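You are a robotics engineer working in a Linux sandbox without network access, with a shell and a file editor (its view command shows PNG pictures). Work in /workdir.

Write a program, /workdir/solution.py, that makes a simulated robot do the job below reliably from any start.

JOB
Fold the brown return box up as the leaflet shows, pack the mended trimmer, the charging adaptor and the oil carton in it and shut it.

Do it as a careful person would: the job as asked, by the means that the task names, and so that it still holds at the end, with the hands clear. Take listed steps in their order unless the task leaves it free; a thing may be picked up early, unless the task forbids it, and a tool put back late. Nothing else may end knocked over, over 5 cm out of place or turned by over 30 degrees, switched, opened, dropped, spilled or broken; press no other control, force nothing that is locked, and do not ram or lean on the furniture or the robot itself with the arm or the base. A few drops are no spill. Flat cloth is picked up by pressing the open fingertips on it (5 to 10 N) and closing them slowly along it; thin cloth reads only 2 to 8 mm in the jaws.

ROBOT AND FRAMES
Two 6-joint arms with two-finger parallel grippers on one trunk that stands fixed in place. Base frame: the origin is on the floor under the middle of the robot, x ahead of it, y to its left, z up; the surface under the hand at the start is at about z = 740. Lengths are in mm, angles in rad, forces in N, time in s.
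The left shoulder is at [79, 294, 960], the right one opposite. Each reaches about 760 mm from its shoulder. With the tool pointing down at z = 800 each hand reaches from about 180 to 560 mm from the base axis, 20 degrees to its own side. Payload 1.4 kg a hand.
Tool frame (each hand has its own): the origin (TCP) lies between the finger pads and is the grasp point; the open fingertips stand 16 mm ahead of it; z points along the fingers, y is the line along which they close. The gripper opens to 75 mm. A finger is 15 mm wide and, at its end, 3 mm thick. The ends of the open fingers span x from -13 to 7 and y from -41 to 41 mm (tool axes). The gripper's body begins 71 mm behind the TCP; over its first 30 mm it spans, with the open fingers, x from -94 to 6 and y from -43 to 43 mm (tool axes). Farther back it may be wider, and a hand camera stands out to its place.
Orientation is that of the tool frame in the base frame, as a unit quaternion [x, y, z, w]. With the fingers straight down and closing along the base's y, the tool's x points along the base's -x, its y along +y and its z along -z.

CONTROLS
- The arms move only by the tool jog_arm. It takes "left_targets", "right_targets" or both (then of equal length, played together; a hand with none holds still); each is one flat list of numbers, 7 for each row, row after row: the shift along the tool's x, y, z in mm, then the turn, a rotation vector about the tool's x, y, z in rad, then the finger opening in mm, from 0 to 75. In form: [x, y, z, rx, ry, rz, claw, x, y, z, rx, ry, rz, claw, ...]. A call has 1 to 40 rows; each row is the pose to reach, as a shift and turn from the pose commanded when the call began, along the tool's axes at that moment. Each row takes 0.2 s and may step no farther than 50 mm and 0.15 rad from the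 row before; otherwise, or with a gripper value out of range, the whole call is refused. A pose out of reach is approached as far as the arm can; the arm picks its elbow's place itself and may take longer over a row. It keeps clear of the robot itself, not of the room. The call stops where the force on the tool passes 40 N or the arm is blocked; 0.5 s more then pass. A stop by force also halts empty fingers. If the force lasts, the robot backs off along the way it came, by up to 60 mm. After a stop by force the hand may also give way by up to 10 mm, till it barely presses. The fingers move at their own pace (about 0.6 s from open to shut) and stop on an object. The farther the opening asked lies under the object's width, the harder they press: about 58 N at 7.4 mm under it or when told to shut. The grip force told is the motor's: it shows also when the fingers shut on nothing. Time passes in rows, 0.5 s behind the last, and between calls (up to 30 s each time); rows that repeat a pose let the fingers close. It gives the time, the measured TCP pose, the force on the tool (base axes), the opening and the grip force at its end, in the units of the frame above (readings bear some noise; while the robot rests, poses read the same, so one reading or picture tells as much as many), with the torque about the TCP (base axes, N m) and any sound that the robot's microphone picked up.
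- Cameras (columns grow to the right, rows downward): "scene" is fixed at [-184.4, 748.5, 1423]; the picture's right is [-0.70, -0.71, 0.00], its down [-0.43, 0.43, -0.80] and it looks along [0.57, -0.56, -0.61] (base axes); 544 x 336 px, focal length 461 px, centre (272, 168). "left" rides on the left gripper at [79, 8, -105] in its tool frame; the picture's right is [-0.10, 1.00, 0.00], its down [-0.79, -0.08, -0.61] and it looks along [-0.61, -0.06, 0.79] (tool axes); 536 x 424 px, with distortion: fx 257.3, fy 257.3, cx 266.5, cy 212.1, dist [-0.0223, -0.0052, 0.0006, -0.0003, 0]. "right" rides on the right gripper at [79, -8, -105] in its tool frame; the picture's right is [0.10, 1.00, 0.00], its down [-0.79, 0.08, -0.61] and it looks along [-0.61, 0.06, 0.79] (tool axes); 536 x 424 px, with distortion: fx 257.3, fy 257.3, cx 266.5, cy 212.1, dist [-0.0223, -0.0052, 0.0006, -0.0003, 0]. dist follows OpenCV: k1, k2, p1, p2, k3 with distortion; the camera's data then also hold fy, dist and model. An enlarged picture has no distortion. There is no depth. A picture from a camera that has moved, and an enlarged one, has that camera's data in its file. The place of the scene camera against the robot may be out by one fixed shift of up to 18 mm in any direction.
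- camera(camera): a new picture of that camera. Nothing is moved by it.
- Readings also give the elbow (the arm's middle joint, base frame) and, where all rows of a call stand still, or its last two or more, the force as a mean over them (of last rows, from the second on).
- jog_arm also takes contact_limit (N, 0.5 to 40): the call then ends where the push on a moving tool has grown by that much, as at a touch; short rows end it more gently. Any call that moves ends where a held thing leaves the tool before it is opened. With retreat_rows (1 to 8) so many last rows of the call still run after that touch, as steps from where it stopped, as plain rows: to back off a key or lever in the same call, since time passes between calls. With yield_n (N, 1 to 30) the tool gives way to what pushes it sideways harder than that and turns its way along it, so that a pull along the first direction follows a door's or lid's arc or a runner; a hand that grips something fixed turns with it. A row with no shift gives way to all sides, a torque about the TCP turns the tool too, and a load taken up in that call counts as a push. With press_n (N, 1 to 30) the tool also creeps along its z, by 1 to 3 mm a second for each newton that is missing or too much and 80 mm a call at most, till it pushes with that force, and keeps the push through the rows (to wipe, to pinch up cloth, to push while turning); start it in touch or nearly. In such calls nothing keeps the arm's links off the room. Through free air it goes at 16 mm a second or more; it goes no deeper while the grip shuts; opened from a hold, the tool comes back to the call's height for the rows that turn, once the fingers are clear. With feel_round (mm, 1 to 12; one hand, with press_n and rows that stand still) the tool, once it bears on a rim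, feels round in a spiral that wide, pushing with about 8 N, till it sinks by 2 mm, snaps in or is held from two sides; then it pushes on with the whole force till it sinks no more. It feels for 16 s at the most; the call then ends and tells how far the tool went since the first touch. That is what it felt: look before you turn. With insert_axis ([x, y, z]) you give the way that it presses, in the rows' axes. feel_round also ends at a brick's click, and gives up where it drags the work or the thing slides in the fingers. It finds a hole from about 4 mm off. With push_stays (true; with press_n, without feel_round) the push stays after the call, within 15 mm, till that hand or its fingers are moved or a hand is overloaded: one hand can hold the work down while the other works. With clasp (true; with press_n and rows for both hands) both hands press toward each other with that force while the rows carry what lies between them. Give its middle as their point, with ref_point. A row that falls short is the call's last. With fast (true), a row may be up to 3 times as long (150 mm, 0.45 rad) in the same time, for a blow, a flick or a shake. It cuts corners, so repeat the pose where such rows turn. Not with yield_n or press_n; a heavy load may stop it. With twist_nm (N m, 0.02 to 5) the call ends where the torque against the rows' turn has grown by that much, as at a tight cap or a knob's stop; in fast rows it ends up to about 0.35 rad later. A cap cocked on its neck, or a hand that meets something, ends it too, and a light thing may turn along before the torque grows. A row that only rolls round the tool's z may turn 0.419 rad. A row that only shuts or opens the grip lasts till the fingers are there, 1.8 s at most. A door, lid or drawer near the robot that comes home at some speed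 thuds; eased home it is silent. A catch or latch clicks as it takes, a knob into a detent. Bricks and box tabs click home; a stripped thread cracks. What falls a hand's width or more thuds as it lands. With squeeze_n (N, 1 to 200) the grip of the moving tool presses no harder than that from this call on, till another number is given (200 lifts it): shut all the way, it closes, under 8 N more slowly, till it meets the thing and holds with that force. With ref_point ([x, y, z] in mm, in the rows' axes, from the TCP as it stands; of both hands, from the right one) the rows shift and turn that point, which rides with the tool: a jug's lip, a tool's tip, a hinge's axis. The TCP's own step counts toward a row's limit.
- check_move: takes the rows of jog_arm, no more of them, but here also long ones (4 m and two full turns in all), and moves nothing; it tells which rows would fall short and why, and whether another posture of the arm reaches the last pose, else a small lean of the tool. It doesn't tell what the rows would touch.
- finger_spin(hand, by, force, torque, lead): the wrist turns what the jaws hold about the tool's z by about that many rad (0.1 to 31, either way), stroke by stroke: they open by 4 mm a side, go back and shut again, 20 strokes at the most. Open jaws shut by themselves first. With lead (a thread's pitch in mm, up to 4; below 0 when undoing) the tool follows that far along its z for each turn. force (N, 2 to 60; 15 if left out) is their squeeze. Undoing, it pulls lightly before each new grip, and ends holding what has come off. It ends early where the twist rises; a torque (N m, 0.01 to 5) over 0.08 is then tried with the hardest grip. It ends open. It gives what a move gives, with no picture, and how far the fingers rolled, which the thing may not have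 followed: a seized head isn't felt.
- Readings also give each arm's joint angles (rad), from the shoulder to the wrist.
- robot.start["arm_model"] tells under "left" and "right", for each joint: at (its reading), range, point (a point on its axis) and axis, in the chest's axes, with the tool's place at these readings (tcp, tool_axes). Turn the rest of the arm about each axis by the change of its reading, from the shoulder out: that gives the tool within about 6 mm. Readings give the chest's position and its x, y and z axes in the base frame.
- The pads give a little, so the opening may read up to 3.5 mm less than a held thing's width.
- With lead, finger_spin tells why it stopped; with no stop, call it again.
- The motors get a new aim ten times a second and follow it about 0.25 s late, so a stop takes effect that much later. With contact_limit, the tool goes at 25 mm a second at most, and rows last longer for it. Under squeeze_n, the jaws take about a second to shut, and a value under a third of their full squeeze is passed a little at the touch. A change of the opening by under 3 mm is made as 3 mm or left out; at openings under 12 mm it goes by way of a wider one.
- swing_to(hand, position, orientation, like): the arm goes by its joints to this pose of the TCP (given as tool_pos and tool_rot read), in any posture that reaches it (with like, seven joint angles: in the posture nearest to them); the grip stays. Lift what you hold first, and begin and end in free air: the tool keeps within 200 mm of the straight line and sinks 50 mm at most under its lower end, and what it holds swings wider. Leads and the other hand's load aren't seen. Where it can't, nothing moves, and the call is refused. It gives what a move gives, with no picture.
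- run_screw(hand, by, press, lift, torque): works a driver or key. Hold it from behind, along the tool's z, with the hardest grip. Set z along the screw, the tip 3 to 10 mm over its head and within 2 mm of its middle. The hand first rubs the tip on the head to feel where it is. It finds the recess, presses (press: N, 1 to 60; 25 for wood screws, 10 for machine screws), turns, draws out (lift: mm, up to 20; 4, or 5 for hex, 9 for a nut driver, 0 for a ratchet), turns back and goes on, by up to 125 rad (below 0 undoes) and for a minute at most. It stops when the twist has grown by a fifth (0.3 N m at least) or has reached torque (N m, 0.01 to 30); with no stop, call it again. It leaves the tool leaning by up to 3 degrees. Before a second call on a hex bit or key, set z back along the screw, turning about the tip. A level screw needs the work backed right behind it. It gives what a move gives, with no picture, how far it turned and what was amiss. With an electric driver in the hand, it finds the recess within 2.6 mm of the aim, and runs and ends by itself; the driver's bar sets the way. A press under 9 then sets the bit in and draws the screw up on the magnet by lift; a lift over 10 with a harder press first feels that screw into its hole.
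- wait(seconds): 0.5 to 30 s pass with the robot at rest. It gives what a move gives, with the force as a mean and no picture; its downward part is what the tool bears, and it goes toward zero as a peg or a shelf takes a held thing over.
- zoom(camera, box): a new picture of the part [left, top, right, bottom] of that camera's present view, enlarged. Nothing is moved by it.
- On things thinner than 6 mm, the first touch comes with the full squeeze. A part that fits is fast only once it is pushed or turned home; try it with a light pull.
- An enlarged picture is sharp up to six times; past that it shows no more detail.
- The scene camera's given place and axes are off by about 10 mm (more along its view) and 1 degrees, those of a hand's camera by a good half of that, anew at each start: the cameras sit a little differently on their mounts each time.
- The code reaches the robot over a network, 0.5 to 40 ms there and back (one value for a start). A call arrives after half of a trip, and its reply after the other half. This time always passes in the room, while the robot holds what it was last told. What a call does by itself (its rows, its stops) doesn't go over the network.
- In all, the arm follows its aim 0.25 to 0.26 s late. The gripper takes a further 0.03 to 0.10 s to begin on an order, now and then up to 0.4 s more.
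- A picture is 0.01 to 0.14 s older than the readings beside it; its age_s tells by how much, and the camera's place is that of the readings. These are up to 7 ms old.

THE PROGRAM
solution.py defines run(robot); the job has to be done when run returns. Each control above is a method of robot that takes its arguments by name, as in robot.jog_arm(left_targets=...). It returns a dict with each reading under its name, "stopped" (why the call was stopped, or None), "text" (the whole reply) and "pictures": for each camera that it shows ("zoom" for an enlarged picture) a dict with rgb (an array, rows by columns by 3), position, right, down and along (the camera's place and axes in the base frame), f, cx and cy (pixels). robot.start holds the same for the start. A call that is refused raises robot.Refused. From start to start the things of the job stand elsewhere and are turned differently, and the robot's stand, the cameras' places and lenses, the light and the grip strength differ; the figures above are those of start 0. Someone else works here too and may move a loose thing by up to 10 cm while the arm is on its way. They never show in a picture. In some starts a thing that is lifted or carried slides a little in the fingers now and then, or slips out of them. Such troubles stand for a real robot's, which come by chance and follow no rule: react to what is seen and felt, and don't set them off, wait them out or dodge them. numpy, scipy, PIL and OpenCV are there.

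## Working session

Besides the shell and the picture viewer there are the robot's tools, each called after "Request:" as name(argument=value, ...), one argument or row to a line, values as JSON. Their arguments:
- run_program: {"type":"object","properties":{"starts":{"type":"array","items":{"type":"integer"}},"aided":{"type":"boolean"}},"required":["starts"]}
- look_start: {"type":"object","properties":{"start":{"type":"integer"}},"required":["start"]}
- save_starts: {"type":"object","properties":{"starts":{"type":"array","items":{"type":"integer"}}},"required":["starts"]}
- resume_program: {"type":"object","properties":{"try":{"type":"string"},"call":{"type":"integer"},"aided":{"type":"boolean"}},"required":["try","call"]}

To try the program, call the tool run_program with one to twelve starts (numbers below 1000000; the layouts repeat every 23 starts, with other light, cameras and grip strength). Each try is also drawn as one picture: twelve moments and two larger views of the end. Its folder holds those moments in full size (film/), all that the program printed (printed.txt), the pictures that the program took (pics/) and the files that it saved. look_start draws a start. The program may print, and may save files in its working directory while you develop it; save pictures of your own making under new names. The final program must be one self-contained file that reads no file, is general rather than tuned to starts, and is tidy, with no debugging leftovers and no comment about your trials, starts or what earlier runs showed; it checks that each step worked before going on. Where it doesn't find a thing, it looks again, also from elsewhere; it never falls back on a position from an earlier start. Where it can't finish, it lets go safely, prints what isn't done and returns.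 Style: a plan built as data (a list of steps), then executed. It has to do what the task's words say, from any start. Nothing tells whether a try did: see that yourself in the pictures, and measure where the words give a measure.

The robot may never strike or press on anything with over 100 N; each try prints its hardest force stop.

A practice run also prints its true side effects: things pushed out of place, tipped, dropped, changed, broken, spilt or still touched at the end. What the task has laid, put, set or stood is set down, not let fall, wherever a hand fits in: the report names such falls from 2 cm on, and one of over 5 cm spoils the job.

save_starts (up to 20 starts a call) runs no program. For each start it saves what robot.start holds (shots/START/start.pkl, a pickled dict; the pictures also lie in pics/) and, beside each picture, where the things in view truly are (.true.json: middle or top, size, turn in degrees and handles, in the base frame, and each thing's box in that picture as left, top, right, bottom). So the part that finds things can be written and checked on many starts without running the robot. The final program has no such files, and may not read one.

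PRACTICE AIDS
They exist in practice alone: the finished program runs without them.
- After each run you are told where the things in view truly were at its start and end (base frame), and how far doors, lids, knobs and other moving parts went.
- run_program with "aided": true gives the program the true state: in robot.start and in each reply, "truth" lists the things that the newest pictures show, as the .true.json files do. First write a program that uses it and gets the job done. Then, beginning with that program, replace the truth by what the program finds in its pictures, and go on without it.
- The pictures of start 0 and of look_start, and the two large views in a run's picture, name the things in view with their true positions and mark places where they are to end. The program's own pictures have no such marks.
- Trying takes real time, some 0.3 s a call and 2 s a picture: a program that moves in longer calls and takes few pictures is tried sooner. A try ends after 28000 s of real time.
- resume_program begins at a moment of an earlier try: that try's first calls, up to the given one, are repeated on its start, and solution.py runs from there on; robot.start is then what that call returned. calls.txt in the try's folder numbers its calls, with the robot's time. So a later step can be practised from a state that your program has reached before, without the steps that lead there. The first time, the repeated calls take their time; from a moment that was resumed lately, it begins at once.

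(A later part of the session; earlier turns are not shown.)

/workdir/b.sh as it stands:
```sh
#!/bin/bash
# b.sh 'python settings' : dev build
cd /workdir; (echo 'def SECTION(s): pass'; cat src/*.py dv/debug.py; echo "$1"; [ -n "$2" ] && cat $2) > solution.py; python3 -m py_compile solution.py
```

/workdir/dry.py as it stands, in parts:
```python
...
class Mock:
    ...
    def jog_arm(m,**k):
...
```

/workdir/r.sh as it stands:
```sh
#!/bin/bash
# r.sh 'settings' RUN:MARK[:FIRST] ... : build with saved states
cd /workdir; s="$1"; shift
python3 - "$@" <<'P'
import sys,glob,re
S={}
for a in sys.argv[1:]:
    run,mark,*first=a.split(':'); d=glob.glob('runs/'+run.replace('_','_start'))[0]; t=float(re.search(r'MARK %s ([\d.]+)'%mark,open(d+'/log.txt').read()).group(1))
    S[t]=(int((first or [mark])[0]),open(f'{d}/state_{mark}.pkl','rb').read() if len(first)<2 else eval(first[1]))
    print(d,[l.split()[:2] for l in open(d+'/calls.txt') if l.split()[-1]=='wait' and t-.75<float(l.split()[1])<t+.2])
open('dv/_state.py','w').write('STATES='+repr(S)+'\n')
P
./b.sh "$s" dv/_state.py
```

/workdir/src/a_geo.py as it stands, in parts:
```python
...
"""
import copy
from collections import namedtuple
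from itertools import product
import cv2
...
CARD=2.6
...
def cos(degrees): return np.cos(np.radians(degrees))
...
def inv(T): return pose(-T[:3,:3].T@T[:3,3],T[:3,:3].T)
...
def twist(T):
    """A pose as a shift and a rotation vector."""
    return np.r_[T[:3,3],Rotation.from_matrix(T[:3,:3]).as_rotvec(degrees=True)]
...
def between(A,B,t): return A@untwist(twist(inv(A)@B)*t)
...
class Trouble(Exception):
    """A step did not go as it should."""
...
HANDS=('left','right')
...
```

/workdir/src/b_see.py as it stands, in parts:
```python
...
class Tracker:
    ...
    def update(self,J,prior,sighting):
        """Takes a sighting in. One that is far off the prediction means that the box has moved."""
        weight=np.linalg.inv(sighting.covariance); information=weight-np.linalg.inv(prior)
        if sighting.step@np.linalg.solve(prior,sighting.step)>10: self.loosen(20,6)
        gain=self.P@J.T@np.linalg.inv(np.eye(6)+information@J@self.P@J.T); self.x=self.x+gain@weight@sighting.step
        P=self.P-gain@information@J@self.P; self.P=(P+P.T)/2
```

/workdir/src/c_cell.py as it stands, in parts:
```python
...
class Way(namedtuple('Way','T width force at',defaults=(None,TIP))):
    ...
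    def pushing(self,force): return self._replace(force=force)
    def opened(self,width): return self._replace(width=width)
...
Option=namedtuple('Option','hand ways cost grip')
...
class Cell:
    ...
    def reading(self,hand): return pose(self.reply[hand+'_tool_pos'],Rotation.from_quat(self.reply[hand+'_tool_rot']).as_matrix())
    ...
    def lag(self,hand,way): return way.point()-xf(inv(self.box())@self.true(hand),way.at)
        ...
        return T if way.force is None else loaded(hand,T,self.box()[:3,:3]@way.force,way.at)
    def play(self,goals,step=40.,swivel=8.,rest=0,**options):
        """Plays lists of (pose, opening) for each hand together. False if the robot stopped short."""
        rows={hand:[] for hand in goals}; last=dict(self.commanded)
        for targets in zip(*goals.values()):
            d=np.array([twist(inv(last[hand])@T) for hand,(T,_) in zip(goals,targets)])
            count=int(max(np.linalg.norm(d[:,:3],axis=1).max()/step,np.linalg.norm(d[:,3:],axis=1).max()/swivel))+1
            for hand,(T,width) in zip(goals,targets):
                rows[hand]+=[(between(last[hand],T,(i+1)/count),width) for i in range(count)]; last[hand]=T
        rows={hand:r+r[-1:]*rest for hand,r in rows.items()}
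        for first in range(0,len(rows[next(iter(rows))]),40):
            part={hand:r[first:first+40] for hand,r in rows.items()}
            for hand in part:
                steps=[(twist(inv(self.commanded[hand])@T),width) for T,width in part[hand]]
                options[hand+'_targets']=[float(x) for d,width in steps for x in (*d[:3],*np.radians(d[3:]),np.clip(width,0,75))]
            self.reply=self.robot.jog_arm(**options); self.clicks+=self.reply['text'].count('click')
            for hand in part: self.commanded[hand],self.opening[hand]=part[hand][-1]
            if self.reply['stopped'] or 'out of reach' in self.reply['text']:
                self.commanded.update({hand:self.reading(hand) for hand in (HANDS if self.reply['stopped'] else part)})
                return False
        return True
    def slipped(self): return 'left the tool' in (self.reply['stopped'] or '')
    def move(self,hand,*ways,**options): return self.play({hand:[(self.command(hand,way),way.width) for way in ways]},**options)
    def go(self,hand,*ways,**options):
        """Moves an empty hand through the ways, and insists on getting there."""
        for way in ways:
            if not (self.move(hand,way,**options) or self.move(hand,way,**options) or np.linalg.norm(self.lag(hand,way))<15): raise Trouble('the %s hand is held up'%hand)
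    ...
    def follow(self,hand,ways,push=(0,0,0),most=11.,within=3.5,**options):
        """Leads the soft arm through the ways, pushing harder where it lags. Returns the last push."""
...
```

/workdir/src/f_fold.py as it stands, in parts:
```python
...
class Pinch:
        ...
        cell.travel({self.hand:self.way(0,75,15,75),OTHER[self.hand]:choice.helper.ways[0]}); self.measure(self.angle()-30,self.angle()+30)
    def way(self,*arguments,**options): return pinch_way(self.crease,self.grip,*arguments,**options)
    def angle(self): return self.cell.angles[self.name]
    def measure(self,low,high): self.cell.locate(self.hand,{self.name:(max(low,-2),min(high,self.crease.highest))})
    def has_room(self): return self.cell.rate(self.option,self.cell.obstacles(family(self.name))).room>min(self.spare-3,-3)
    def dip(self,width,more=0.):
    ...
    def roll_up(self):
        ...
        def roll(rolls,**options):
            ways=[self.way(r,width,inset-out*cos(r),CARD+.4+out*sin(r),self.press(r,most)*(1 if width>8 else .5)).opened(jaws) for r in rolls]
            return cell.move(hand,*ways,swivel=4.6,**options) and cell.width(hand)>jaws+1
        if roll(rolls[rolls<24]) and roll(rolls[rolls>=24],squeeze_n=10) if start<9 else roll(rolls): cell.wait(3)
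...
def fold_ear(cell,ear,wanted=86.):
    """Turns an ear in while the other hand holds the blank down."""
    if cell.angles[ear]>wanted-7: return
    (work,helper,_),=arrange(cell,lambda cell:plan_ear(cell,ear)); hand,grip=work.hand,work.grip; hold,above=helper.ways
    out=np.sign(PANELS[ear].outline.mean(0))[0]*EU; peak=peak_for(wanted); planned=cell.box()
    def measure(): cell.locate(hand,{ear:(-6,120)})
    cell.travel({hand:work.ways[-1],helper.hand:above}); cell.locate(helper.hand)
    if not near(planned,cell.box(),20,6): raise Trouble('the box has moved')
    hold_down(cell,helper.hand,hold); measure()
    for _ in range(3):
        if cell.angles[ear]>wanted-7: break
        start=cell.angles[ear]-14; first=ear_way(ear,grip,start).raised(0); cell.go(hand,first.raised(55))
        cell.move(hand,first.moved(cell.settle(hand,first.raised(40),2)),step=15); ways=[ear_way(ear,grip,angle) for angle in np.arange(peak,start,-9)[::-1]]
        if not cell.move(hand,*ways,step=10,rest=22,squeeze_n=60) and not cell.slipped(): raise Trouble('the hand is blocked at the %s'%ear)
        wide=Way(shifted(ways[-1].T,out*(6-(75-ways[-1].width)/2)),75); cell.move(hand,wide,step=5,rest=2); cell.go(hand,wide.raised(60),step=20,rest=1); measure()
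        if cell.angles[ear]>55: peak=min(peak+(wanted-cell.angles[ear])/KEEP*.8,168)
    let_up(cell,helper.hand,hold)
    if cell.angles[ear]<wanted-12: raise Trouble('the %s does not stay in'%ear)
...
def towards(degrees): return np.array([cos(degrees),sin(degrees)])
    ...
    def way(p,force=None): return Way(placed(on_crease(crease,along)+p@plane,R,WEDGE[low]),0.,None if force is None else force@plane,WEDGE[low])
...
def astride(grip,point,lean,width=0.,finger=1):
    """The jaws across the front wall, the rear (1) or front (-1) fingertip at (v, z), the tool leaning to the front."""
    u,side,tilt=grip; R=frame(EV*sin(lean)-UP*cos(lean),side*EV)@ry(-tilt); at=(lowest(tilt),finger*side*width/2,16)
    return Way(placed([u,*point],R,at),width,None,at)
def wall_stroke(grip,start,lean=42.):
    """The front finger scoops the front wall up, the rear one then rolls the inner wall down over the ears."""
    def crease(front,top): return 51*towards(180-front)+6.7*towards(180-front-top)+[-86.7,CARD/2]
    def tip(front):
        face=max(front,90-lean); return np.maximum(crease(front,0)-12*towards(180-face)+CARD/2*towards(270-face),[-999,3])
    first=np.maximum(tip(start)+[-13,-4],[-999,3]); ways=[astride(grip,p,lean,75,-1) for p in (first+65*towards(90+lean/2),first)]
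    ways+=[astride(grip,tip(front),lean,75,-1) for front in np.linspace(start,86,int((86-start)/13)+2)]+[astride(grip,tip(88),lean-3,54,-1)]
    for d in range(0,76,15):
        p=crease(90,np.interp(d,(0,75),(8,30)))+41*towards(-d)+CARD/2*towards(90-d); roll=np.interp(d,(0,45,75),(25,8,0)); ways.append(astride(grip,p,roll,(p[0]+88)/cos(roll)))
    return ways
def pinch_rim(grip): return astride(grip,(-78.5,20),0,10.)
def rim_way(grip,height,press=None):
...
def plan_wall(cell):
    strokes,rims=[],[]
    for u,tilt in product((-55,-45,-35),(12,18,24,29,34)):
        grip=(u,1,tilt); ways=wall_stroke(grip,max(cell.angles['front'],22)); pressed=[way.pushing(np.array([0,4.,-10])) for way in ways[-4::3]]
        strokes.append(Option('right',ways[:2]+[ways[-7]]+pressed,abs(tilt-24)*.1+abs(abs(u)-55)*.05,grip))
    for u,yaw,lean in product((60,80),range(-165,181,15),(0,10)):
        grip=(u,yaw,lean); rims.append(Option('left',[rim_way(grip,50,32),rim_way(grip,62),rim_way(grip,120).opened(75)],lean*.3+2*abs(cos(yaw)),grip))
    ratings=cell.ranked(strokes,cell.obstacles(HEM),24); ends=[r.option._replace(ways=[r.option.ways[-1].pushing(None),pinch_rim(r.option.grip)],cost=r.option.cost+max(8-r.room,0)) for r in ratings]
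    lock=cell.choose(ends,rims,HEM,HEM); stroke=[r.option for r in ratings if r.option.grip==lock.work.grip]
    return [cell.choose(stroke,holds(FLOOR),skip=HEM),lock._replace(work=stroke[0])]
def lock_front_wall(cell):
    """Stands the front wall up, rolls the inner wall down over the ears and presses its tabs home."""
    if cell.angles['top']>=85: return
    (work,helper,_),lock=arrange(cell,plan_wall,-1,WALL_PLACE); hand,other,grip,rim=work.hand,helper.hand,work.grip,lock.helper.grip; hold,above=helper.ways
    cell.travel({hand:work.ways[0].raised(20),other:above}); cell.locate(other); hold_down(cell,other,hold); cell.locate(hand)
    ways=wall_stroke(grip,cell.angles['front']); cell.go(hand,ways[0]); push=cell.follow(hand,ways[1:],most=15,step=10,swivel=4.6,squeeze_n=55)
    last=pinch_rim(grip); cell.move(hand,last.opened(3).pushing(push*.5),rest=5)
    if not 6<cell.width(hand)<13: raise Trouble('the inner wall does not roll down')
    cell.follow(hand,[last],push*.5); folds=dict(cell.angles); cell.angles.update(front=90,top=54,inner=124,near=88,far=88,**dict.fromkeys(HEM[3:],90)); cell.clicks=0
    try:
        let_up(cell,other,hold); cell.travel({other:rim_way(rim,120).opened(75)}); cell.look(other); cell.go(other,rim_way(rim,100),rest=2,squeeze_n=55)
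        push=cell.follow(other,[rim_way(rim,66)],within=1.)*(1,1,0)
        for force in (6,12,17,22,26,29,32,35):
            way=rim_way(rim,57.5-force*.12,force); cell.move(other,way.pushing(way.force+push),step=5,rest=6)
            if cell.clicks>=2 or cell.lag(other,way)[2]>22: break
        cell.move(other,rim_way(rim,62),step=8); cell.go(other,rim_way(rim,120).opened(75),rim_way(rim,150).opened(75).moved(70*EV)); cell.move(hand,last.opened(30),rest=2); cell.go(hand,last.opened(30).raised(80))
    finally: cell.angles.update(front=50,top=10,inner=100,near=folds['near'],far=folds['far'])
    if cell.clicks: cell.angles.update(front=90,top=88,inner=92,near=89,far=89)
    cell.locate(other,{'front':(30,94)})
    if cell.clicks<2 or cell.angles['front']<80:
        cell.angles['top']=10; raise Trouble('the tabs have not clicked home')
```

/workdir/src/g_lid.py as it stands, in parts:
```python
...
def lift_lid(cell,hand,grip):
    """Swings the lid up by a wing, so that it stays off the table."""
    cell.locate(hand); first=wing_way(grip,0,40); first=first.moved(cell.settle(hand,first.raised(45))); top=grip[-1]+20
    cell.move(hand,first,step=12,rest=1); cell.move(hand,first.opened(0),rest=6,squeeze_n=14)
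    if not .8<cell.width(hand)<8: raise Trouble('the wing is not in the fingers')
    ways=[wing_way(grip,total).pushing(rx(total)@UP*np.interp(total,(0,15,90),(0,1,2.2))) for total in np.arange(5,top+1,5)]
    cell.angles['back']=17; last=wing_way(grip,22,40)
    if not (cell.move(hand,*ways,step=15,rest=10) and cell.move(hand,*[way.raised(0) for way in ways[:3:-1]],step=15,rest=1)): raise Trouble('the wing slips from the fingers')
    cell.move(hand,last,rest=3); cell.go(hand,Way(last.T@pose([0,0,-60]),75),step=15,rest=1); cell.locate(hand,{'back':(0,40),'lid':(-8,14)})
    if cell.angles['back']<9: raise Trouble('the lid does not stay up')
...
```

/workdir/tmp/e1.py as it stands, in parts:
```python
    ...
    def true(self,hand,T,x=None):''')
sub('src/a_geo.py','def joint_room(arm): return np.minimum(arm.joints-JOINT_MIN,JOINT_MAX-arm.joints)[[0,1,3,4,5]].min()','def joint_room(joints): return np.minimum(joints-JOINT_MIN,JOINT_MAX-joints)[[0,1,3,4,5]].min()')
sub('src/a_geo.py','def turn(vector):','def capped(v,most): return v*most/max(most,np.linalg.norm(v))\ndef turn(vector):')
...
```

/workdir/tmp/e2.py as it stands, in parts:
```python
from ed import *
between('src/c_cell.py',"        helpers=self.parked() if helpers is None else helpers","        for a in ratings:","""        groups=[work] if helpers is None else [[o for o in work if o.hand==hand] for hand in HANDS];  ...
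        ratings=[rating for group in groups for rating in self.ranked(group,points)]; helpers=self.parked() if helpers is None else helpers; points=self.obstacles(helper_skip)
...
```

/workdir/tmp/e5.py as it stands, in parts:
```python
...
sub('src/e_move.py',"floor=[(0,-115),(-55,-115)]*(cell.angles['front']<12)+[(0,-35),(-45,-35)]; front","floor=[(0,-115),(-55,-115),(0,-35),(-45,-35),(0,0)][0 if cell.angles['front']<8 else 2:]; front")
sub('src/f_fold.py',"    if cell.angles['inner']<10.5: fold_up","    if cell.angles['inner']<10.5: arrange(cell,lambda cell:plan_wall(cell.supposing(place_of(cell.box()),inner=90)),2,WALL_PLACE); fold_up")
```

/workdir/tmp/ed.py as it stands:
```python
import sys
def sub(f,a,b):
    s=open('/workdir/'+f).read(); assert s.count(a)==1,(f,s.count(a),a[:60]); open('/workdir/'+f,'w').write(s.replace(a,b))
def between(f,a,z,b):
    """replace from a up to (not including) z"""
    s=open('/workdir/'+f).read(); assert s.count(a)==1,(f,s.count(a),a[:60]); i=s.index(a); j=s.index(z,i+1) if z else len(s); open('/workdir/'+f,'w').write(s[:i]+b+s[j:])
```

```bash
cd /workdir; d=$(ls -d runs/* | tail -1); echo $d; sed -n '/MARK 8/,$p' $d/log.txt | cut -c1-150
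```

```text
runs/067_start13
MARK 8 592.4 fold the front wall up and over the ears [82s]
   drew 2 [410.  78.  -3.] [400. 150.   7.] est [399. 149.   7.] true [404. 132.   3.]
   drew 2 [398. 132.   3.] [400. 150.   7.] est [398. 150.   7.] true [404. 145.   6.]
  slid [412.  76.  -3.] > [400. 150.   7.] [397. 146.   5.]
  plan [397. 146.   5.] r[-55,1,24|(0,60),30,0]9 r[-55,1,24|80,45,0]10
    > lock_front_wall r [ -52. -143.   94.] F [-2. -1.  1.] w75 
    > lock_front_wall r [ -53. -122.   35.] F [-1. -1.  2.] w75 
    > lock_front_wall r [ -51. -107.   41.] F [-1.  0.  0.] w75 
    > lock_front_wall r [ -52. -105.   44.] F [-0. -0. -1.] w75 front=24
    > lock_front_wall r [ -52. -104.   45.] F [-0. -1. -1.] w75 front=25
    > lock_front_wall r [ -52. -103.   48.] F [ 1. -1. -1.] w75 front=28
    > lock_front_wall r [-51. -97.  57.] F [-1. -1. -1.] w75 front=39
    > lock_front_wall r [-51. -96.  58.] F [-3. -4. -3.] w75 
    > lock_front_wall r [-51. -95.  58.] F [ 0. -2. -1.] w75 front=40
    > lock_front_wall r [-50. -89.  62.] F [-1. -3.  0.] w75 front=47
    > lock_front_wall r [-50. -87.  64.] F [-1. -4. -3.] w75 front=50
    > lock_front_wall r [-50. -86.  64.] F [-0. -4. -2.] w75 
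    > lock_front_wall r [-50. -75.  71.] F [ 1. -3. -4.] w75 front=68
    > lock_front_wall r [-50. -65.  76.] F [-1. -4. -2.] w75 nfe=87 front=82
    > lock_front_wall r [-50. -64.  74.] F [-1. -5.  0.] w54 nfe=91 front=91 ffe=91
    > lock_front_wall r [-49. -65.  73.] F [-2. -3.  0.] w54 
    > lock_front_wall r [-49. -65.  73.] F [-2. -2.  2.] w54 
    > lock_front_wall r [-49. -63.  64.] F [-5. -6.  7.] w48 
    > lock_front_wall r [-48. -63.  63.] F [-6. -6.  9.] w48 
    > lock_front_wall r [-49. -61.  63.] F [-5. -6. 13.] w48 nfe=105 front=93 ffe=108
    > lock_front_wall r [-48. -60.  60.] F [-7. -7. 16.] w45 nfe=118 inner=84 front=95 near=77 ffe=124
    > lock_front_wall r [-48. -61.  59.] F [-6. -5. 19.] w45 far=78 ffe=126
    > lock_front_wall r [-47. -61.  59.] F [-7. -6. 17.] w45 
    > lock_front_wall r [-47. -59.  56.] F [-7. -6. 19.] w41 nfe=134 inner=79 front=99 near=72 far=76 ffe=143
    > lock_front_wall r [-47. -59.  55.] F [-7. -5. 19.] w41 
    > lock_front_wall r [-47. -60.  55.] F [-7. -5. 19.] w41 
    > lock_front_wall r [-47. -58.  52.] F [-9. -5. 18.] w34 nfe=149 front=105 near=68 far=68 ffe=149
    > lock_front_wall r [-47. -57.  52.] F [-6. -1. 17.] w34 
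    > lock_front_wall r [-47. -57.  52.] F [-6. -1. 18.] w34 inner=78 near=66 far=66
    > lock_front_wall r [-47. -58.  50.] F [-8. -4. 21.] w28 nfe=152 inner=80 front=108 near=64 far=64 ffe=152
    > lock_front_wall r [-47. -58.  50.] F [-6. -3. 21.] w28 
    > lock_front_wall r [-47. -58.  50.] F [-8. -4. 21.] w28 
    > lock_front_wall r [-46. -59.  49.] F [-8. -4. 23.] w24 top=-3 inner=83 nfe=154 ffe=154
    > lock_front_wall r [-46. -59.  49.] F [-7. -5. 24.] w24 
    > lock_front_wall r [-46. -60.  49.] F [-7. -5. 24.] w23 
  STOP lock_front_wall t678 stopped in row 2 (right hand): the force on the tool passed its limit at 40
    > lock_front_wall r [-44. -60.  60.] F [-0.  0.  2.] w12 top=0 inner=77 nfe=143 front=103 ffe=143
    > lock_front_wall r [-43. -60.  55.] F [-7. -2. 17.] w10 nfe=147 front=106 near=67 far=67 ffe=147
    > lock_front_wall r [-43. -60.  55.] F [-8. -0. 20.] w10 
    > lock_front_wall r [-43. -60.  54.] F [-6.  2. 21.] w10 
  #54 lock_front_wall l BOXERR [17.  1.  1.] inner!124/74 front!90/109 near!88/62 far!88/62 41/0.45 63/0.60 64/0.61
    > lock_front_wall l [ 76. -82.  95.] F [-2.  1. -0.] w0 nfe=149 ffe=149
    > lock_front_wall l [ 75. -80.  61.] F [ 3. -1. -0.] w0 
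    > lock_front_wall l [ 81. -80.  66.] F [ 4. -3.  1.] w0 
    > lock_front_wall l [ 82. -82.  67.] F [ 5. -3.  0.] w0 near=61 far=61
    > lock_front_wall l [ 80. -76.  42.] F [-1.  0.  1.] w0 ffe=152 inner=72 nfe=152 front=113 far=57 near=57
    > lock_front_wall l [ 78. -76.  31.] F [-0. -1.  3.] w0 ffe=157 nfe=156 front=118 far=50 near=50
    > lock_front_wall l [ 79. -79.  55.] F [ 7. -4.  0.] w0 front=120 far=48 near=48
    > lock_front_wall l [ 79. -80. 117.] F [-2.  1. -0.] w75 
    > lock_front_wall l [ 80. -11. 148.] F [ 6. -2.  1.] w75 
    > lock_front_wall r [-49. -52.  53.] F [-5. -2. 10.] w30 nfe=153 ffe=153
    > lock_front_wall r [-55. -83.  89.] F [-1. -1. -2.] w30 inner=77 nfe=94 front=71 near=63 far=64 ffe=94
  #66 lock_front_wall l BOXERR [11.  6. -0.] front 67(71)  72/0.61 72/0.61 79/0.63 81/0.62
Trouble while trying to fold the front wall up and over the ears: the tabs have not clicked home.
  plan [413. 151.   6.] r[-55,1,34|(0,60),0,0]8 r[-55,1,34|80,75,0]10
  #68 lock_front_wall l  98/0.33 153/0.52 123/0.42
  #69 lock_front_wall r  75/0.63 81/0.63 81/0.63
    > lock_front_wall r [ -52. -118.  121.] F [0. 1. 1.] w75 
    > lock_front_wall r [-54. -98.  59.] F [-0. -1.  1.] w75 
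    > lock_front_wall r [-52. -93.  64.] F [-0. -1.  0.] w75 
    > lock_front_wall r [-50. -79.  72.] F [-0. -1. -1.] w75 
    > lock_front_wall r [-50. -75.  72.] F [-1. -1. -1.] w75 front=72
    > lock_front_wall r [-50. -68.  74.] F [ 1. -2. -0.] w75 nfe=98 front=82 ffe=97
    > lock_front_wall r [-50. -72.  67.] F [-1. -2.  2.] w54 nfe=103 inner=76 front=86 ffe=102
    > lock_front_wall r [-48. -62.  59.] F [-2. -2.  3.] w48 nfe=120 inner=73 front=97 near=68 far=69 ffe=119
    > lock_front_wall r [-48. -63.  59.] F [-1. -1.  2.] w48 
    > lock_front_wall r [-48. -63.  59.] F [-1. -2.  2.] w48 
    > lock_front_wall r [-48. -62.  58.] F [-4. -4.  6.] w45 nfe=124 front=99 near=70 ffe=123
    > lock_front_wall r [-48. -62.  56.] F [-5. -5. 10.] w45 inner=72 top=2 far=71
    > lock_front_wall r [-47. -62.  55.] F [-5. -6. 11.] w45 nfe=126 top=4 ffe=131
    > lock_front_wall r [-47. -62.  55.] F [-9. -8. 18.] w42 inner=73 near=72
    > lock_front_wall r [-46. -63.  54.] F [-10.  -9.  21.] w42 nfe=129
    > lock_front_wall r [-46. -62.  54.] F [-10.  -9.  22.] w42 
  STOP follow t749 stopped in row 2 (right hand): the force on the tool passed its limit at 40
    > lock_front_wall r [-43. -61.  60.] F [1. 0. 0.] w34 inner=77 top=1 ffe=128
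Trouble while trying to fold the front wall up and over the ears: the right hand is blocked.
  #87 attempt l inner!100/80
  plan [413. 159.   6.] r[-55,1,29|(0,60),0,0]5 r[-55,1,29|80,60,0]6
  #88 lock_front_wall l  127/0.45 158/0.53 157/0.53
  #89 lock_front_wall r  87/0.63 86/0.62 79/0.46
    > lock_front_wall r [ -54. -114.  124.] F [-0. -1.  2.] w75 
    > lock_front_wall r [-54. -96.  63.] F [ 0. -0.  1.] w75 
    > lock_front_wall r [-51. -92.  64.] F [-0. -2.  1.] w75 
    > lock_front_wall r [-50. -79.  70.] F [-1. -1. -0.] w75 
    > lock_front_wall r [-49. -74.  71.] F [ 0. -1.  0.] w75 front=73
    > lock_front_wall r [-49. -68.  72.] F [-1. -1.  1.] w75 front=81
    > lock_front_wall r [-49. -66.  72.] F [ 1. -0.  1.] w75 front=83
    > lock_front_wall r [-50. -71.  64.] F [ 0. -1.  0.] w54 nfe=96 front=85 ffe=95
    > lock_front_wall r [-49. -63.  58.] F [-1. -3.  2.] w48 nfe=110 inner=77 top=-0 front=95 near=74 far=74 ffe=110
    > lock_front_wall r [-49. -63.  58.] F [-0. -2.  2.] w48 
    > lock_front_wall r [-49. -64.  57.] F [-1. -2.  4.] w48 
    > lock_front_wall r [-49. -64.  58.] F [-3. -6.  7.] w45 top=2
    > lock_front_wall r [-49. -63.  56.] F [-6. -7. 11.] w45 nfe=112 ffe=112
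    > lock_front_wall r [-49. -63.  55.] F [-4. -6. 13.] w45 top=4
    > lock_front_wall r [-48. -63.  55.] F [-8. -8. 18.] w42 inner=79 near=76 far=76
    > lock_front_wall r [-48. -63.  54.] F [-9. -8. 20.] w42 ffe=114
    > lock_front_wall r [-48. -64.  54.] F [-7. -7. 19.] w42 nfe=114 inner=82
    > lock_front_wall r [-47. -65.  54.] F [-10.  -9.  22.] w37 inner=83 near=78 far=78
    > lock_front_wall r [-46. -66.  54.] F [-10.  -9.  22.] w36 
    > lock_front_wall r [-46. -66.  54.] F [-9. -7. 21.] w36 inner=85
    > lock_front_wall r [-47. -66.  53.] F [-10. -12.  24.] w34 
    > lock_front_wall r [-46. -67.  52.] F [-10. -10.  25.] w33 inner=87 near=79 far=79
    > lock_front_wall r [-47. -67.  52.] F [-9. -9. 26.] w32 
    > lock_front_wall r [-45. -72.  55.] F [-9. -8. 27.] w20 nfe=115 inner=89 ffe=115
    > lock_front_wall r [-44. -73.  55.] F [-9. -8. 26.] w20 
    > lock_front_wall r [-44. -73.  54.] F [-11.  -9.  26.] w20 near=81 far=81
    > lock_front_wall r [-41. -78.  58.] F [-6. -4. 21.] w4 ffe=118
Trouble while trying to fold the front wall up and over the ears: the inner wall does not roll down.
  plan [415. 159.   5.] r[-55,1,34|(0,60),0,0]8 r[-55,1,34|80,60,0]11
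  #118 lock_front_wall l  172/0.61 166/0.60 167/0.61
  #119 lock_front_wall r  63/0.60 72/0.57 67/0.60
    > lock_front_wall r [ -52. -118.  126.] F [-3.  0.  2.] w75 top=2
    > lock_front_wall r [-54. -97.  63.] F [-0.  0.  0.] w75 
    > lock_front_wall r [-50. -92.  66.] F [-0. -0.  1.] w75 
    > lock_front_wall r [-49. -79.  70.] F [-1. -1.  1.] w75 
    > lock_front_wall r [-50. -74.  71.] F [-2. -2.  1.] w75 front=72
    > lock_front_wall r [-49. -67.  72.] F [-2. -2.  0.] w75 front=81
    > lock_front_wall r [-50. -69.  67.] F [-0.  0.  0.] w54 front=88
    > lock_front_wall r [-49. -68.  56.] F [0. 1. 1.] w48 
    > lock_front_wall r [-48. -65.  52.] F [-2. -4.  3.] w45 inner=91 front=91
    > lock_front_wall r [-48. -66.  51.] F [-1. -3.  4.] w45 
    > lock_front_wall r [-48. -66.  50.] F [-1. -2.  5.] w45 inner=94
    > lock_front_wall r [-49. -66.  48.] F [-5. -7.  8.] w42 inner=100 near=80
    > lock_front_wall r [-48. -66.  46.] F [-3. -5. 10.] w41 nfe=92 inner=102
    > lock_front_wall r [-47. -67.  39.] F [-2. -4.  8.] w41 inner=110 top=5 near=82 ffe=90
    > lock_front_wall r [-47. -68.  37.] F [-5. -6. 11.] w36 nfe=90 inner=113 top=10
  STOP follow t836 stopped in row 2 (right hand): the held thing left the tool; the commanded 
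    > lock_front_wall r [-45. -70.  39.] F [1. 1. 1.] w34 inner=115 near=83 far=83
  STOP follow t838 stopped in row 5 (right hand): the held thing left the tool; the commanded 
    > lock_front_wall r [-40. -63.  39.] F [0. 0. 0.] w34 inner=118 top=8
    > lock_front_wall r [-42. -60.  35.] F [-3. -4. 10.] w27 top=14 inner=121
    > lock_front_wall r [-42. -61.  34.] F [ 0. -1.  9.] w27 inner=123 near=85 far=85
  STOP follow t843 stopped in row 3 (right hand): the held thing left the tool; the commanded 
    > lock_front_wall r [-37. -61.  37.] F [-0.  0. -1.] w26 top=11 inner=127
    > lock_front_wall r [-44. -67.  31.] F [ 1.  2. 10.] w18 top=28 near=86 far=86
    > lock_front_wall r [-44. -69.  30.] F [ 2.  2. 10.] w18 top=30 inner=126
    > lock_front_wall r [-45. -69.  29.] F [ 2.  2. 10.] w17 
    > lock_front_wall r [-44. -76.  29.] F [2. 2. 4.] w9 top=54 inner=123
    > lock_front_wall r [-53. -90.  20.] F [-2.  0.  5.] w9 
    > lock_front_wall r [-55. -90.  18.] F [0. 0. 2.] w11 
    > lock_front_wall r [-55. -90.  18.] F [-0. -1.  4.] w10 inner=121 top=56
  STOP travel t860 stopped in row 11 (right hand): the held thing left the tool; the commanded
Trouble while trying to fold the front wall up and over the ears: an arm was stopped on its way.
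  #147 attempt l top!10/30
GAVE UP
MARK 16 868.1 end [493s]
```

```bash
cd /workdir; cat > tmp/e6.py <<'E'
from ed import *
sub('src/a_geo.py','import copy\n','import copy\nimport re\n')
between('src/c_cell.py',"    def play(self,goals,","    def move(self,hand",'''    def play(self,goals,step=40.,swivel=8.,rest=0,slips=4,**options):
        """Plays lists of (pose, opening) for each hand together. False if the robot stopped short.

        A stop because card shifts in the jaws is no reason to end: both hands then take their commands up again.
        """
        rows={hand:[] for hand in goals}; last=dict(self.commanded)
        for targets in zip(*goals.values()):
            d=np.array([twist(inv(last[hand])@T) for hand,(T,_) in zip(goals,targets)])
            count=int(max(np.linalg.norm(d[:,:3],axis=1).max()/step,np.linalg.norm(d[:,3:],axis=1).max()/swivel))+1
            for hand,(T,width) in zip(goals,targets):
                rows[hand]+=[(between(last[hand],T,(i+1)/count),width) for i in range(count)]; last[hand]=T
        rows={hand:r+r[-1:]*rest for hand,r in rows.items()}; total=len(next(iter(rows.values())))
        for first in range(0,total,40):
            targets={}
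            for hand in rows:
                steps=[(twist(inv(self.commanded[hand])@T),width) for T,width in rows[hand][first:first+40]]
                targets[hand+'_targets']=[float(x) for d,width in steps for x in (*d[:3],*np.radians(d[3:]),np.clip(width,0,75))]
            self.reply=self.robot.jog_arm(**targets,**options); self.clicks+=self.reply['text'].count('click'); stop=self.reply['stopped'] or ''
            for hand in rows: self.commanded[hand],self.opening[hand]=rows[hand][first:first+40][-1]
            if stop or 'out of reach' in self.reply['text']:
                still={hand:[(self.commanded[hand],self.opening[hand])]*total for hand in HANDS}; slip=re.search(r'row (\\d+).*left the tool',stop)
                self.commanded.update({hand:self.reading(hand) for hand in (HANDS if stop else rows)})
                if not (slip and slips): return False
                done=min(first+int(slip[1]),total)-1
                return self.play({hand:r[done:] for hand,r in {**still,**rows}.items()},step,swivel,0,slips-1,**options)
        return True
''')
sub('src/c_cell.py',"""**options):
                    if self.slipped(): continue
                    raise Trouble('the %s hand is blocked'%hand)
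""","""**options): raise Trouble('the %s hand is blocked'%hand)
""")
sub('src/f_fold.py'," and not cell.slipped(): raise",": raise")
sub('src/f_fold.py',"return cell.move(hand,*ways,swivel=4.6,**options) and","return cell.move(hand,*ways,swivel=4.6,slips=0,**options) and")
sub('src/g_lid.py',"cell.move(hand,*ways,step=15,rest=10) and","cell.move(hand,*ways,step=15,rest=10) and cell.width(hand)>.8 and")
between('src/f_fold.py','def wall_stroke(','def pinch_rim(','''def rim_point(front,top): return 51*towards(180-front)+6.7*towards(180-front-top)+[-86.7,CARD/2]
def scoop_ways(grip,start,lean=42.):
    """The front finger gets under the front wall and stands it up, the rear one passing over the inner wall."""
    def tip(front):
        face=max(front,90-lean); depth=np.interp(front,(25,62),(12,24))
        return np.maximum(rim_point(front,0)-depth*towards(180-face)+CARD/2*towards(270-face),[-999,3])
    first=np.maximum(tip(start)+[-13,-4],[-999,3]); points=[first+65*towards(90+lean/2),first]+[tip(front) for front in np.linspace(start,82,int((82-start)/15)+2)]
    return [astride(grip,point,lean,75,-1) for point in points]+[astride(grip,tip(84),lean-2,62,-1)]
def roll_ways(grip):
    """The rear finger rolls the inner wall down over the ears, the front one backing the front wall."""
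    ways=[]
    for d in range(0,76,15):
        p=rim_point(90,np.interp(d,(0,75),(8,30)))+41*towards(-d)+CARD/2*towards(90-d); roll=np.interp(d,(0,30,60,75),(31,14,3,0))
        ways.append(astride(grip,p,roll,(p[0]+88.5)/cos(roll)).pushing(np.interp(d,(0,45),(0,1))*np.array([0,1.,-6])))
    return ways
''')
between('src/f_fold.py',"        grip=(u,1,tilt);","    for u,yaw,lean in","""        grip=(u,1,tilt); ways=scoop_ways(grip,max(cell.angles['front'],22)); pressed=[way.pushing(np.array([0,4.,-10])) for way in roll_ways(grip)[2::3]]
        strokes.append(Option('right',ways[:2]+ways[-1:]+pressed,abs(tilt-24)*.1+abs(u+55)*.05,grip))
""")
between('src/f_fold.py',"    ways=wall_stroke(grip,cell.angles['front']); cell.go","    cell.follow(hand,[last],push*.5)","""    scoop,roll,last=scoop_ways(grip,cell.angles['front']),roll_ways(grip),pinch_rim(grip); cell.go(hand,scoop[0]); cell.angles['front']=max(cell.angles['front'],50)
    push=cell.follow(hand,scoop[1:]+roll[:2],most=8,within=4,step=10,swivel=4.6,squeeze_n=55)
    if cell.lag(hand,roll[1])[2]<-10: raise Trouble('the inner wall does not give')
    push=cell.follow(hand,roll[2:],push,most=9,within=9,step=10,swivel=4.6)+roll[-1].force; cell.move(hand,last.opened(3).pushing(push*.5),rest=5)
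    if not (6<cell.width(hand)<13 and cell.lag(hand,last)[2]>-20): raise Trouble('the inner wall does not roll down')
""")
sub('src/f_fold.py',"cell.follow(hand,[last],push*.5); folds","cell.follow(hand,[last],push*(.5,0,.5),most=8); folds")
sub('src/f_fold.py',"{'front':(30,94)})","{'front':(30,94)})")
E
PYTHONPATH=tmp python3 tmp/e6.py; timeout 100 python3 fmap.py wall [400] [130,150,170] [7] -v; ./r.sh "TRACE=('lock_front_wall',); LIMIT=1100" 065_8:7:6 065_13:7:6 "047_13:wall:9:dict(front=90,top=88,inner=92,near=89,far=89,**dict.fromkeys(['near front ear','far front ear'],90),**dict.fromkeys(['near back ear','far back ear'],86))"
```

```text
               wall  
 400  130   7  r  2  [['11', -55, 1, 24], ['11', (0, 60), 30, 0], ['3', -55, 1, 24], ['3', 80, 60, 0]]
 400  150   7  r  5  [['11', -55, 1, 24], ['11', (0, 60), 30, 0], ['10', -55, 1, 24], ['10', 80, 45, 0]]
 400  170   7  r  5  [['10', -55, 1, 24], ['10', (0, 60), 30, 0], ['12', -55, 1, 24], ['12', 80, 45, 0]]
runs/065_start8 [['325', '589.6']]
runs/065_start13 [['281', '520.0']]
runs/047_start13 [['571', '770.3']]
```

Request:
resume_program(
  try="065_start13",
  call=281,
  aided=true,
)

```text
start 13: the program ran to its end; ended at 667 s after 133 calls; force stops 0; side effects: return box front is still touched; return box inner is still touched; picture: runs/068_start13/film.png
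truly, at the start (base frame, mm): brown return box middle [415.0, 76.0, 741.0], turned -4.0 degrees; mended trimmer middle [373.0, -177.0, 752.0], turned -173.0 degrees; brown return box inside top [415.0, 77.0, 743.0], turned -4.0 degrees; charging adaptor middle [474.0, -297.0, 752.0], turned 2.0 degrees; oil carton middle [589.0, -210.0, 752.0], turned 174.0 degrees; brown return box left side middle [288.0, 85.0, 741.0], turned to 0.0 degrees (shut 90.0, open 0.0); brown return box left back ear middle [296.0, 196.0, 741.0], turned to 0.0 degrees (shut 90.0, open 0.0); brown return box left front ear middle [280.0, -28.0, 741.0], turned to -0.0 degrees (shut 90.0, open 0.0); brown return box back wall middle [423.0, 188.0, 741.0], turned to -0.0 degrees (shut 90.0, open 0.0); brown return box front wall middle [407.0, -36.0, 741.0], turned to -0.0 degrees (shut 90.0, open 0.0); brown return box wall top middle [405.0, -65.0, 741.0], turned to -0.0 degrees (shut 90.0, open 0.0); brown return box inner wall middle [403.0, -93.0, 741.0], turned to -0.0 degrees (shut 90.0, open 0.0); brown return box right side middle [542.0, 67.0, 741.0], turned to 0.0 degrees (shut 90.0, open 0.0); brown return box left lid wing middle [314.0, 306.0, 741.0], turned to 0.0 degrees (shut 90.0, open 0.0); brown return box lid middle [430.0, 294.0, 741.0], turned to 0.0 degrees (shut 90.0, open 0.0); brown return box right back ear middle [549.0, 178.0, 741.0], turned to 0.0 degrees (shut 90.0, open 0.0)
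truly, at the end (base frame, mm): brown return box middle [402.0, 145.0, 741.0], turned 5.0 degrees; mended trimmer middle [373.0, -177.0, 752.0], turned -173.0 degrees; brown return box inside top [402.0, 147.0, 743.0], turned 5.0 degrees; charging adaptor middle [474.0, -297.0, 752.0], turned 2.0 degrees; oil carton middle [589.0, -210.0, 752.0], turned 174.0 degrees; brown return box left front ear middle [334.0, 55.0, 770.0], turned to 89.6 degrees (shut 90.0, open 0.0); brown return box inner wall middle [408.0, 80.0, 785.0], turned to 114.6 degrees (shut 90.0, open 0.0); brown return box wall top middle [410.0, 59.0, 796.0], turned to 10.3 degrees (shut 90.0, open 0.0); brown return box back wall middle [392.0, 257.0, 742.0], turned to 0.1 degrees (shut 90.0, open 0.0); brown return box front wall middle [410.0, 59.0, 767.0], turned to 89.8 degrees (shut 90.0, open 0.0); brown return box left back ear middle [318.0, 224.0, 770.0], turned to 84.4 degrees (shut 90.0, open 0.0); brown return box right back ear middle [470.0, 236.0, 770.0], turned to 87.1 degrees (shut 90.0, open 0.0); brown return box left side middle [298.0, 135.0, 767.0], turned to 83.1 degrees (shut 90.0, open 0.0); brown return box right side middle [506.0, 154.0, 767.0], turned to 83.1 degrees (shut 90.0, open 0.0); brown return box right front ear middle [485.0, 69.0, 770.0], turned to 89.6 degrees (shut 90.0, open 0.0); brown return box lid middle [382.0, 363.0, 742.0], turned to -0.1 degrees (shut 90.0, open 0.0)
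truly, parts that move: brown return box left side turns from 90 (shut) to 0 (open) degrees: 0 at the start, 0 to 83.1 on the way, 83.1 at the end; brown return box left back ear turns from 90 (shut) to 0 (open) degrees: 0 at the start, 0 to 84.8 on the way, 84.4 at the end; brown return box left front ear turns from 90 (shut) to 0 (open) degrees: -0 at the start, -0 to 90.6 on the way, 89.6 at the end; brown return box back wall turns from 90 (shut) to 0 (open) degrees: -0 at the start, -0.2 to 0.1 on the way, 0.1 at the end; brown return box front wall turns from 90 (shut) to 0 (open) degrees: -0 at the start, -0 to 90.6 on the way, 89.8 at the end; brown return box wall top turns from 90 (shut) to 0 (open) degrees: -0 at the start, -0 to 10.3 on the way, 10.3 at the end; brown return box inner wall turns from 90 (shut) to 0 (open) degrees: -0 at the start, -0 to 147.6 on the way, 114.6 at the end; brown return box right side turns from 90 (shut) to 0 (open) degrees: 0 at the start, 0 to 83.1 on the way, 83.1 at the end
```

```bash
cd /workdir; d=$(ls -d runs/* | tail -1); echo $d; sed -n '/MARK 8/,$p' $d/log.txt | sed 's/ *> lock_front_wall//; s/\.//g; s/  */ /g' | cut -c1-150 | head -130
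```

```text
runs/068_start13
MARK 8 5885 fold the front wall up and over the ears [65s]
 drew 2 [409 77 -3] [400 150 7] est [399 150 7] true [404 134 3]
 drew 2 [402 136 3] [400 150 7] est [398 148 7] true [402 141 6]
 slid [412 75 -3] > [400 150 7] [397 145 6]
 plan [397 145 6] r[-55,1,24|(0,60),30,0]10 r[-55,1,24|80,45,0]11
 r [ -49 -143 98] F [0 1 2] w75 
 r [ -51 -122 34] F [-1 -1 1] w75 
 r [ -51 -107 39] F [-1 -2 0] w75 
 r [ -52 -104 42] F [ 0 -1 -1] w75 front=23
 r [ -52 -103 43] F [-1 -1 -1] w75 front=25
 r [ -52 -102 45] F [-1 -2 -1] w75 front=27
 r [-51 -96 51] F [-0 -3 -1] w75 front=36
 r [-51 -92 53] F [-0 -2 -0] w75 front=40
 r [-50 -85 56] F [-2 -4 -0] w75 front=46
 r [-50 -83 56] F [-1 -5 -0] w75 front=49
 r [-50 -79 55] F [-1 -5 0] w75 
 r [-50 -78 55] F [-1 -6 -0] w75 front=51
 r [-50 -76 56] F [-2 -6 -1] w75 front=54
 r [-51 -66 61] F [-2 -5 -1] w75 front=74
 r [-51 -65 60] F [-2 -5 -1] w62 nfe=88 front=82
 r [-51 -64 60] F [-1 -5 -0] w62 front=86
 r [-51 -64 60] F [-2 -4 -0] w62 
 r [-50 -63 54] F [-1 -3 3] w51 nfe=90 front=90 ffe=90
 r [-49 -64 53] F [ 0 -0 -0] w51 
 r [-49 -64 52] F [-2 -3 2] w51 front=89
 r [-48 -64 49] F [-3 -4 4] w46 inner=91 top=3 front=91
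 r [-48 -64 47] F [-1 -2 4] w46 inner=94
 r [-48 -64 46] F [-0 -0 3] w46 inner=96
 r [-48 -65 44] F [-2 -5 10] w42 inner=100 top=5
 r [-48 -65 43] F [-1 -3 9] w42 inner=102 near=80
 r [-48 -67 39] F [-4 -6 15] w36 inner=109 top=7 far=82
 r [-48 -67 38] F [-3 -3 13] w36 inner=112 near=82
nd)
 ~~~~~~~~~^^^^^^^^^^^^^^^^^^^^^^^^^^^^^^^^^^^^^^^^^^^^^^^^^^^^^^^^^^^^^^^^^^^^^^^^^^^^^^^^^
 File "solutionpy", line 472, in move
 def move(self,hand,*ways,**options): return selfplay({hand:[(selfcommand(hand,way),waywidth) for way in ways]},**options)
 ~~~~~~~~~^^^^^^^^^^^^^^^^^^^^^^^^^^^^^^^^^^^^^^^^^^^^^^^^^^^^^^^^^^^^^^^^^^^^^^^
 File "solutionpy", line 1252, in play
 ok=Cellplay(s,goals,**k); bad=[l[:90] for l in sreply['text']split('\n') if 'heard' in l or 'reach' in l or 'short' in l]
 File "solutionpy", line 470, in play
 return selfplay({hand:r[done:] for hand,r in {**still,**rows}items()},step,swivel,0,slips-1,**options)
 ~~~~~~~~~^^^^^^^^^^^^^^^^^^^^^^^^^^^^^^^^^^^^^^^^^^^^^^^^^^^^^^^^^^^^^^^^^^^^^^^^^^^^^^^^^^^^^^^^
TypeError: Devplay() takes 2 positional arguments but 6 were given
```

```bash
cd /workdir; sed -i 's/step,swivel,0,slips-1,\*\*options)/step=step,swivel=swivel,slips=slips-1,**options)/' src/c_cell.py; ./r.sh "TRACE=('lock_front_wall',); LIMIT=1000" 065_8:7:6 065_13:7:6 "047_13:wall:9:dict(front=90,top=88,inner=92,near=89,far=89,**dict.fromkeys(['near front ear','far front ear'],90),**dict.fromkeys(['near back ear','far back ear'],86))"
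```

```text
runs/065_start8 [['325', '589.6']]
runs/065_start13 [['281', '520.0']]
runs/047_start13 [['571', '770.3']]
```

Request:
resume_program(
  try="065_start13",
  call=281,
  aided=true,
)

```text
start 13: the program crashed; ended at 1469 s after 681 calls; force stops 0; side effects: return box lid is still touched; picture: runs/069_start13/film.png
truly, at the start (base frame, mm): brown return box middle [415.0, 76.0, 741.0], turned -4.0 degrees; mended trimmer middle [373.0, -177.0, 752.0], turned -173.0 degrees; brown return box inside top [415.0, 77.0, 743.0], turned -4.0 degrees; charging adaptor middle [474.0, -297.0, 752.0], turned 2.0 degrees; oil carton middle [589.0, -210.0, 752.0], turned 174.0 degrees; brown return box left side middle [288.0, 85.0, 741.0], turned to 0.0 degrees (shut 90.0, open 0.0); brown return box left back ear middle [296.0, 196.0, 741.0], turned to 0.0 degrees (shut 90.0, open 0.0); brown return box left front ear middle [280.0, -28.0, 741.0], turned to -0.0 degrees (shut 90.0, open 0.0); brown return box back wall middle [423.0, 188.0, 741.0], turned to -0.0 degrees (shut 90.0, open 0.0); brown return box front wall middle [407.0, -36.0, 741.0], turned to -0.0 degrees (shut 90.0, open 0.0); brown return box wall top middle [405.0, -65.0, 741.0], turned to -0.0 degrees (shut 90.0, open 0.0); brown return box inner wall middle [403.0, -93.0, 741.0], turned to -0.0 degrees (shut 90.0, open 0.0); brown return box right side middle [542.0, 67.0, 741.0], turned to 0.0 degrees (shut 90.0, open 0.0); brown return box left lid wing middle [314.0, 306.0, 741.0], turned to 0.0 degrees (shut 90.0, open 0.0); brown return box lid middle [430.0, 294.0, 741.0], turned to 0.0 degrees (shut 90.0, open 0.0); brown return box right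 back ear middle [549.0, 178.0, 741.0], turned to 0.0 degrees (shut 90.0, open 0.0)
truly, at the end (base frame, mm): brown return box middle [407.0, 114.0, 741.0], turned 3.0 degrees; mended trimmer middle [406.0, 99.0, 755.0], turned -87.0 degrees; brown return box inside top [407.0, 115.0, 743.0], turned 3.0 degrees; charging adaptor middle [347.0, 123.0, 755.0], turned 92.0 degrees; oil carton middle [464.0, 120.0, 755.0], turned -87.0 degrees; brown return box lid flap middle [412.0, 36.0, 829.0], turned to 70.1 degrees (shut 90.0, open 0.0); brown return box wall top middle [412.0, 30.0, 793.0], turned to 76.9 degrees (shut 90.0, open 0.0); brown return box inner wall middle [412.0, 34.0, 769.0], turned to 102.1 degrees (shut 90.0, open 0.0); brown return box front wall middle [412.0, 27.0, 767.0], turned to 89.6 degrees (shut 90.0, open 0.0); brown return box lid middle [407.0, 126.0, 819.0], turned to 74.2 degrees (shut 90.0, open 0.0); brown return box left front ear middle [339.0, 26.0, 768.0], turned to 89.6 degrees (shut 90.0, open 0.0); brown return box back wall middle [403.0, 201.0, 767.0], turned to 86.8 degrees (shut 90.0, open 0.0); brown return box left lid wing middle [309.0, 111.0, 801.0], turned to 87.1 degrees (shut 90.0, open 0.0); brown return box right lid wing middle [502.0, 121.0, 801.0], turned to 95.0 degrees (shut 90.0, open 0.0); brown return box left back ear middle [330.0, 193.0, 768.0], turned to 89.3 degrees (shut 90.0, open 0.0); brown return box right back ear middle [477.0, 201.0, 768.0], turned to 89.3 degrees (shut 90.0, open 0.0)
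truly, parts that move: brown return box left side turns from 90 (shut) to 0 (open) degrees: 0 at the start, 0 to 88.8 on the way, 88.6 at the end; brown return box left back ear turns from 90 (shut) to 0 (open) degrees: 0 at the start, 0 to 90 on the way, 89.3 at the end; brown return box left front ear turns from 90 (shut) to 0 (open) degrees: -0 at the start, -0 to 110.6 on the way, 89.6 at the end; brown return box back wall turns from 90 (shut) to 0 (open) degrees: -0 at the start, -1.4 to 90.5 on the way, 86.8 at the end; brown return box front wall turns from 90 (shut) to 0 (open) degrees: -0 at the start, -0 to 91.2 on the way, 89.6 at the end; brown return box wall top turns from 90 (shut) to 0 (open) degrees: -0 at the start, -0 to 79.7 on the way, 76.9 at the end; brown return box inner wall turns from 90 (shut) to 0 (open) degrees: -0 at the start, -0 to 150.5 on the way, 102.1 at the end; brown return box right side turns from 90 (shut) to 0 (open) degrees: 0 at the start, 0 to 88.8 on the way, 88.6 at the end
```

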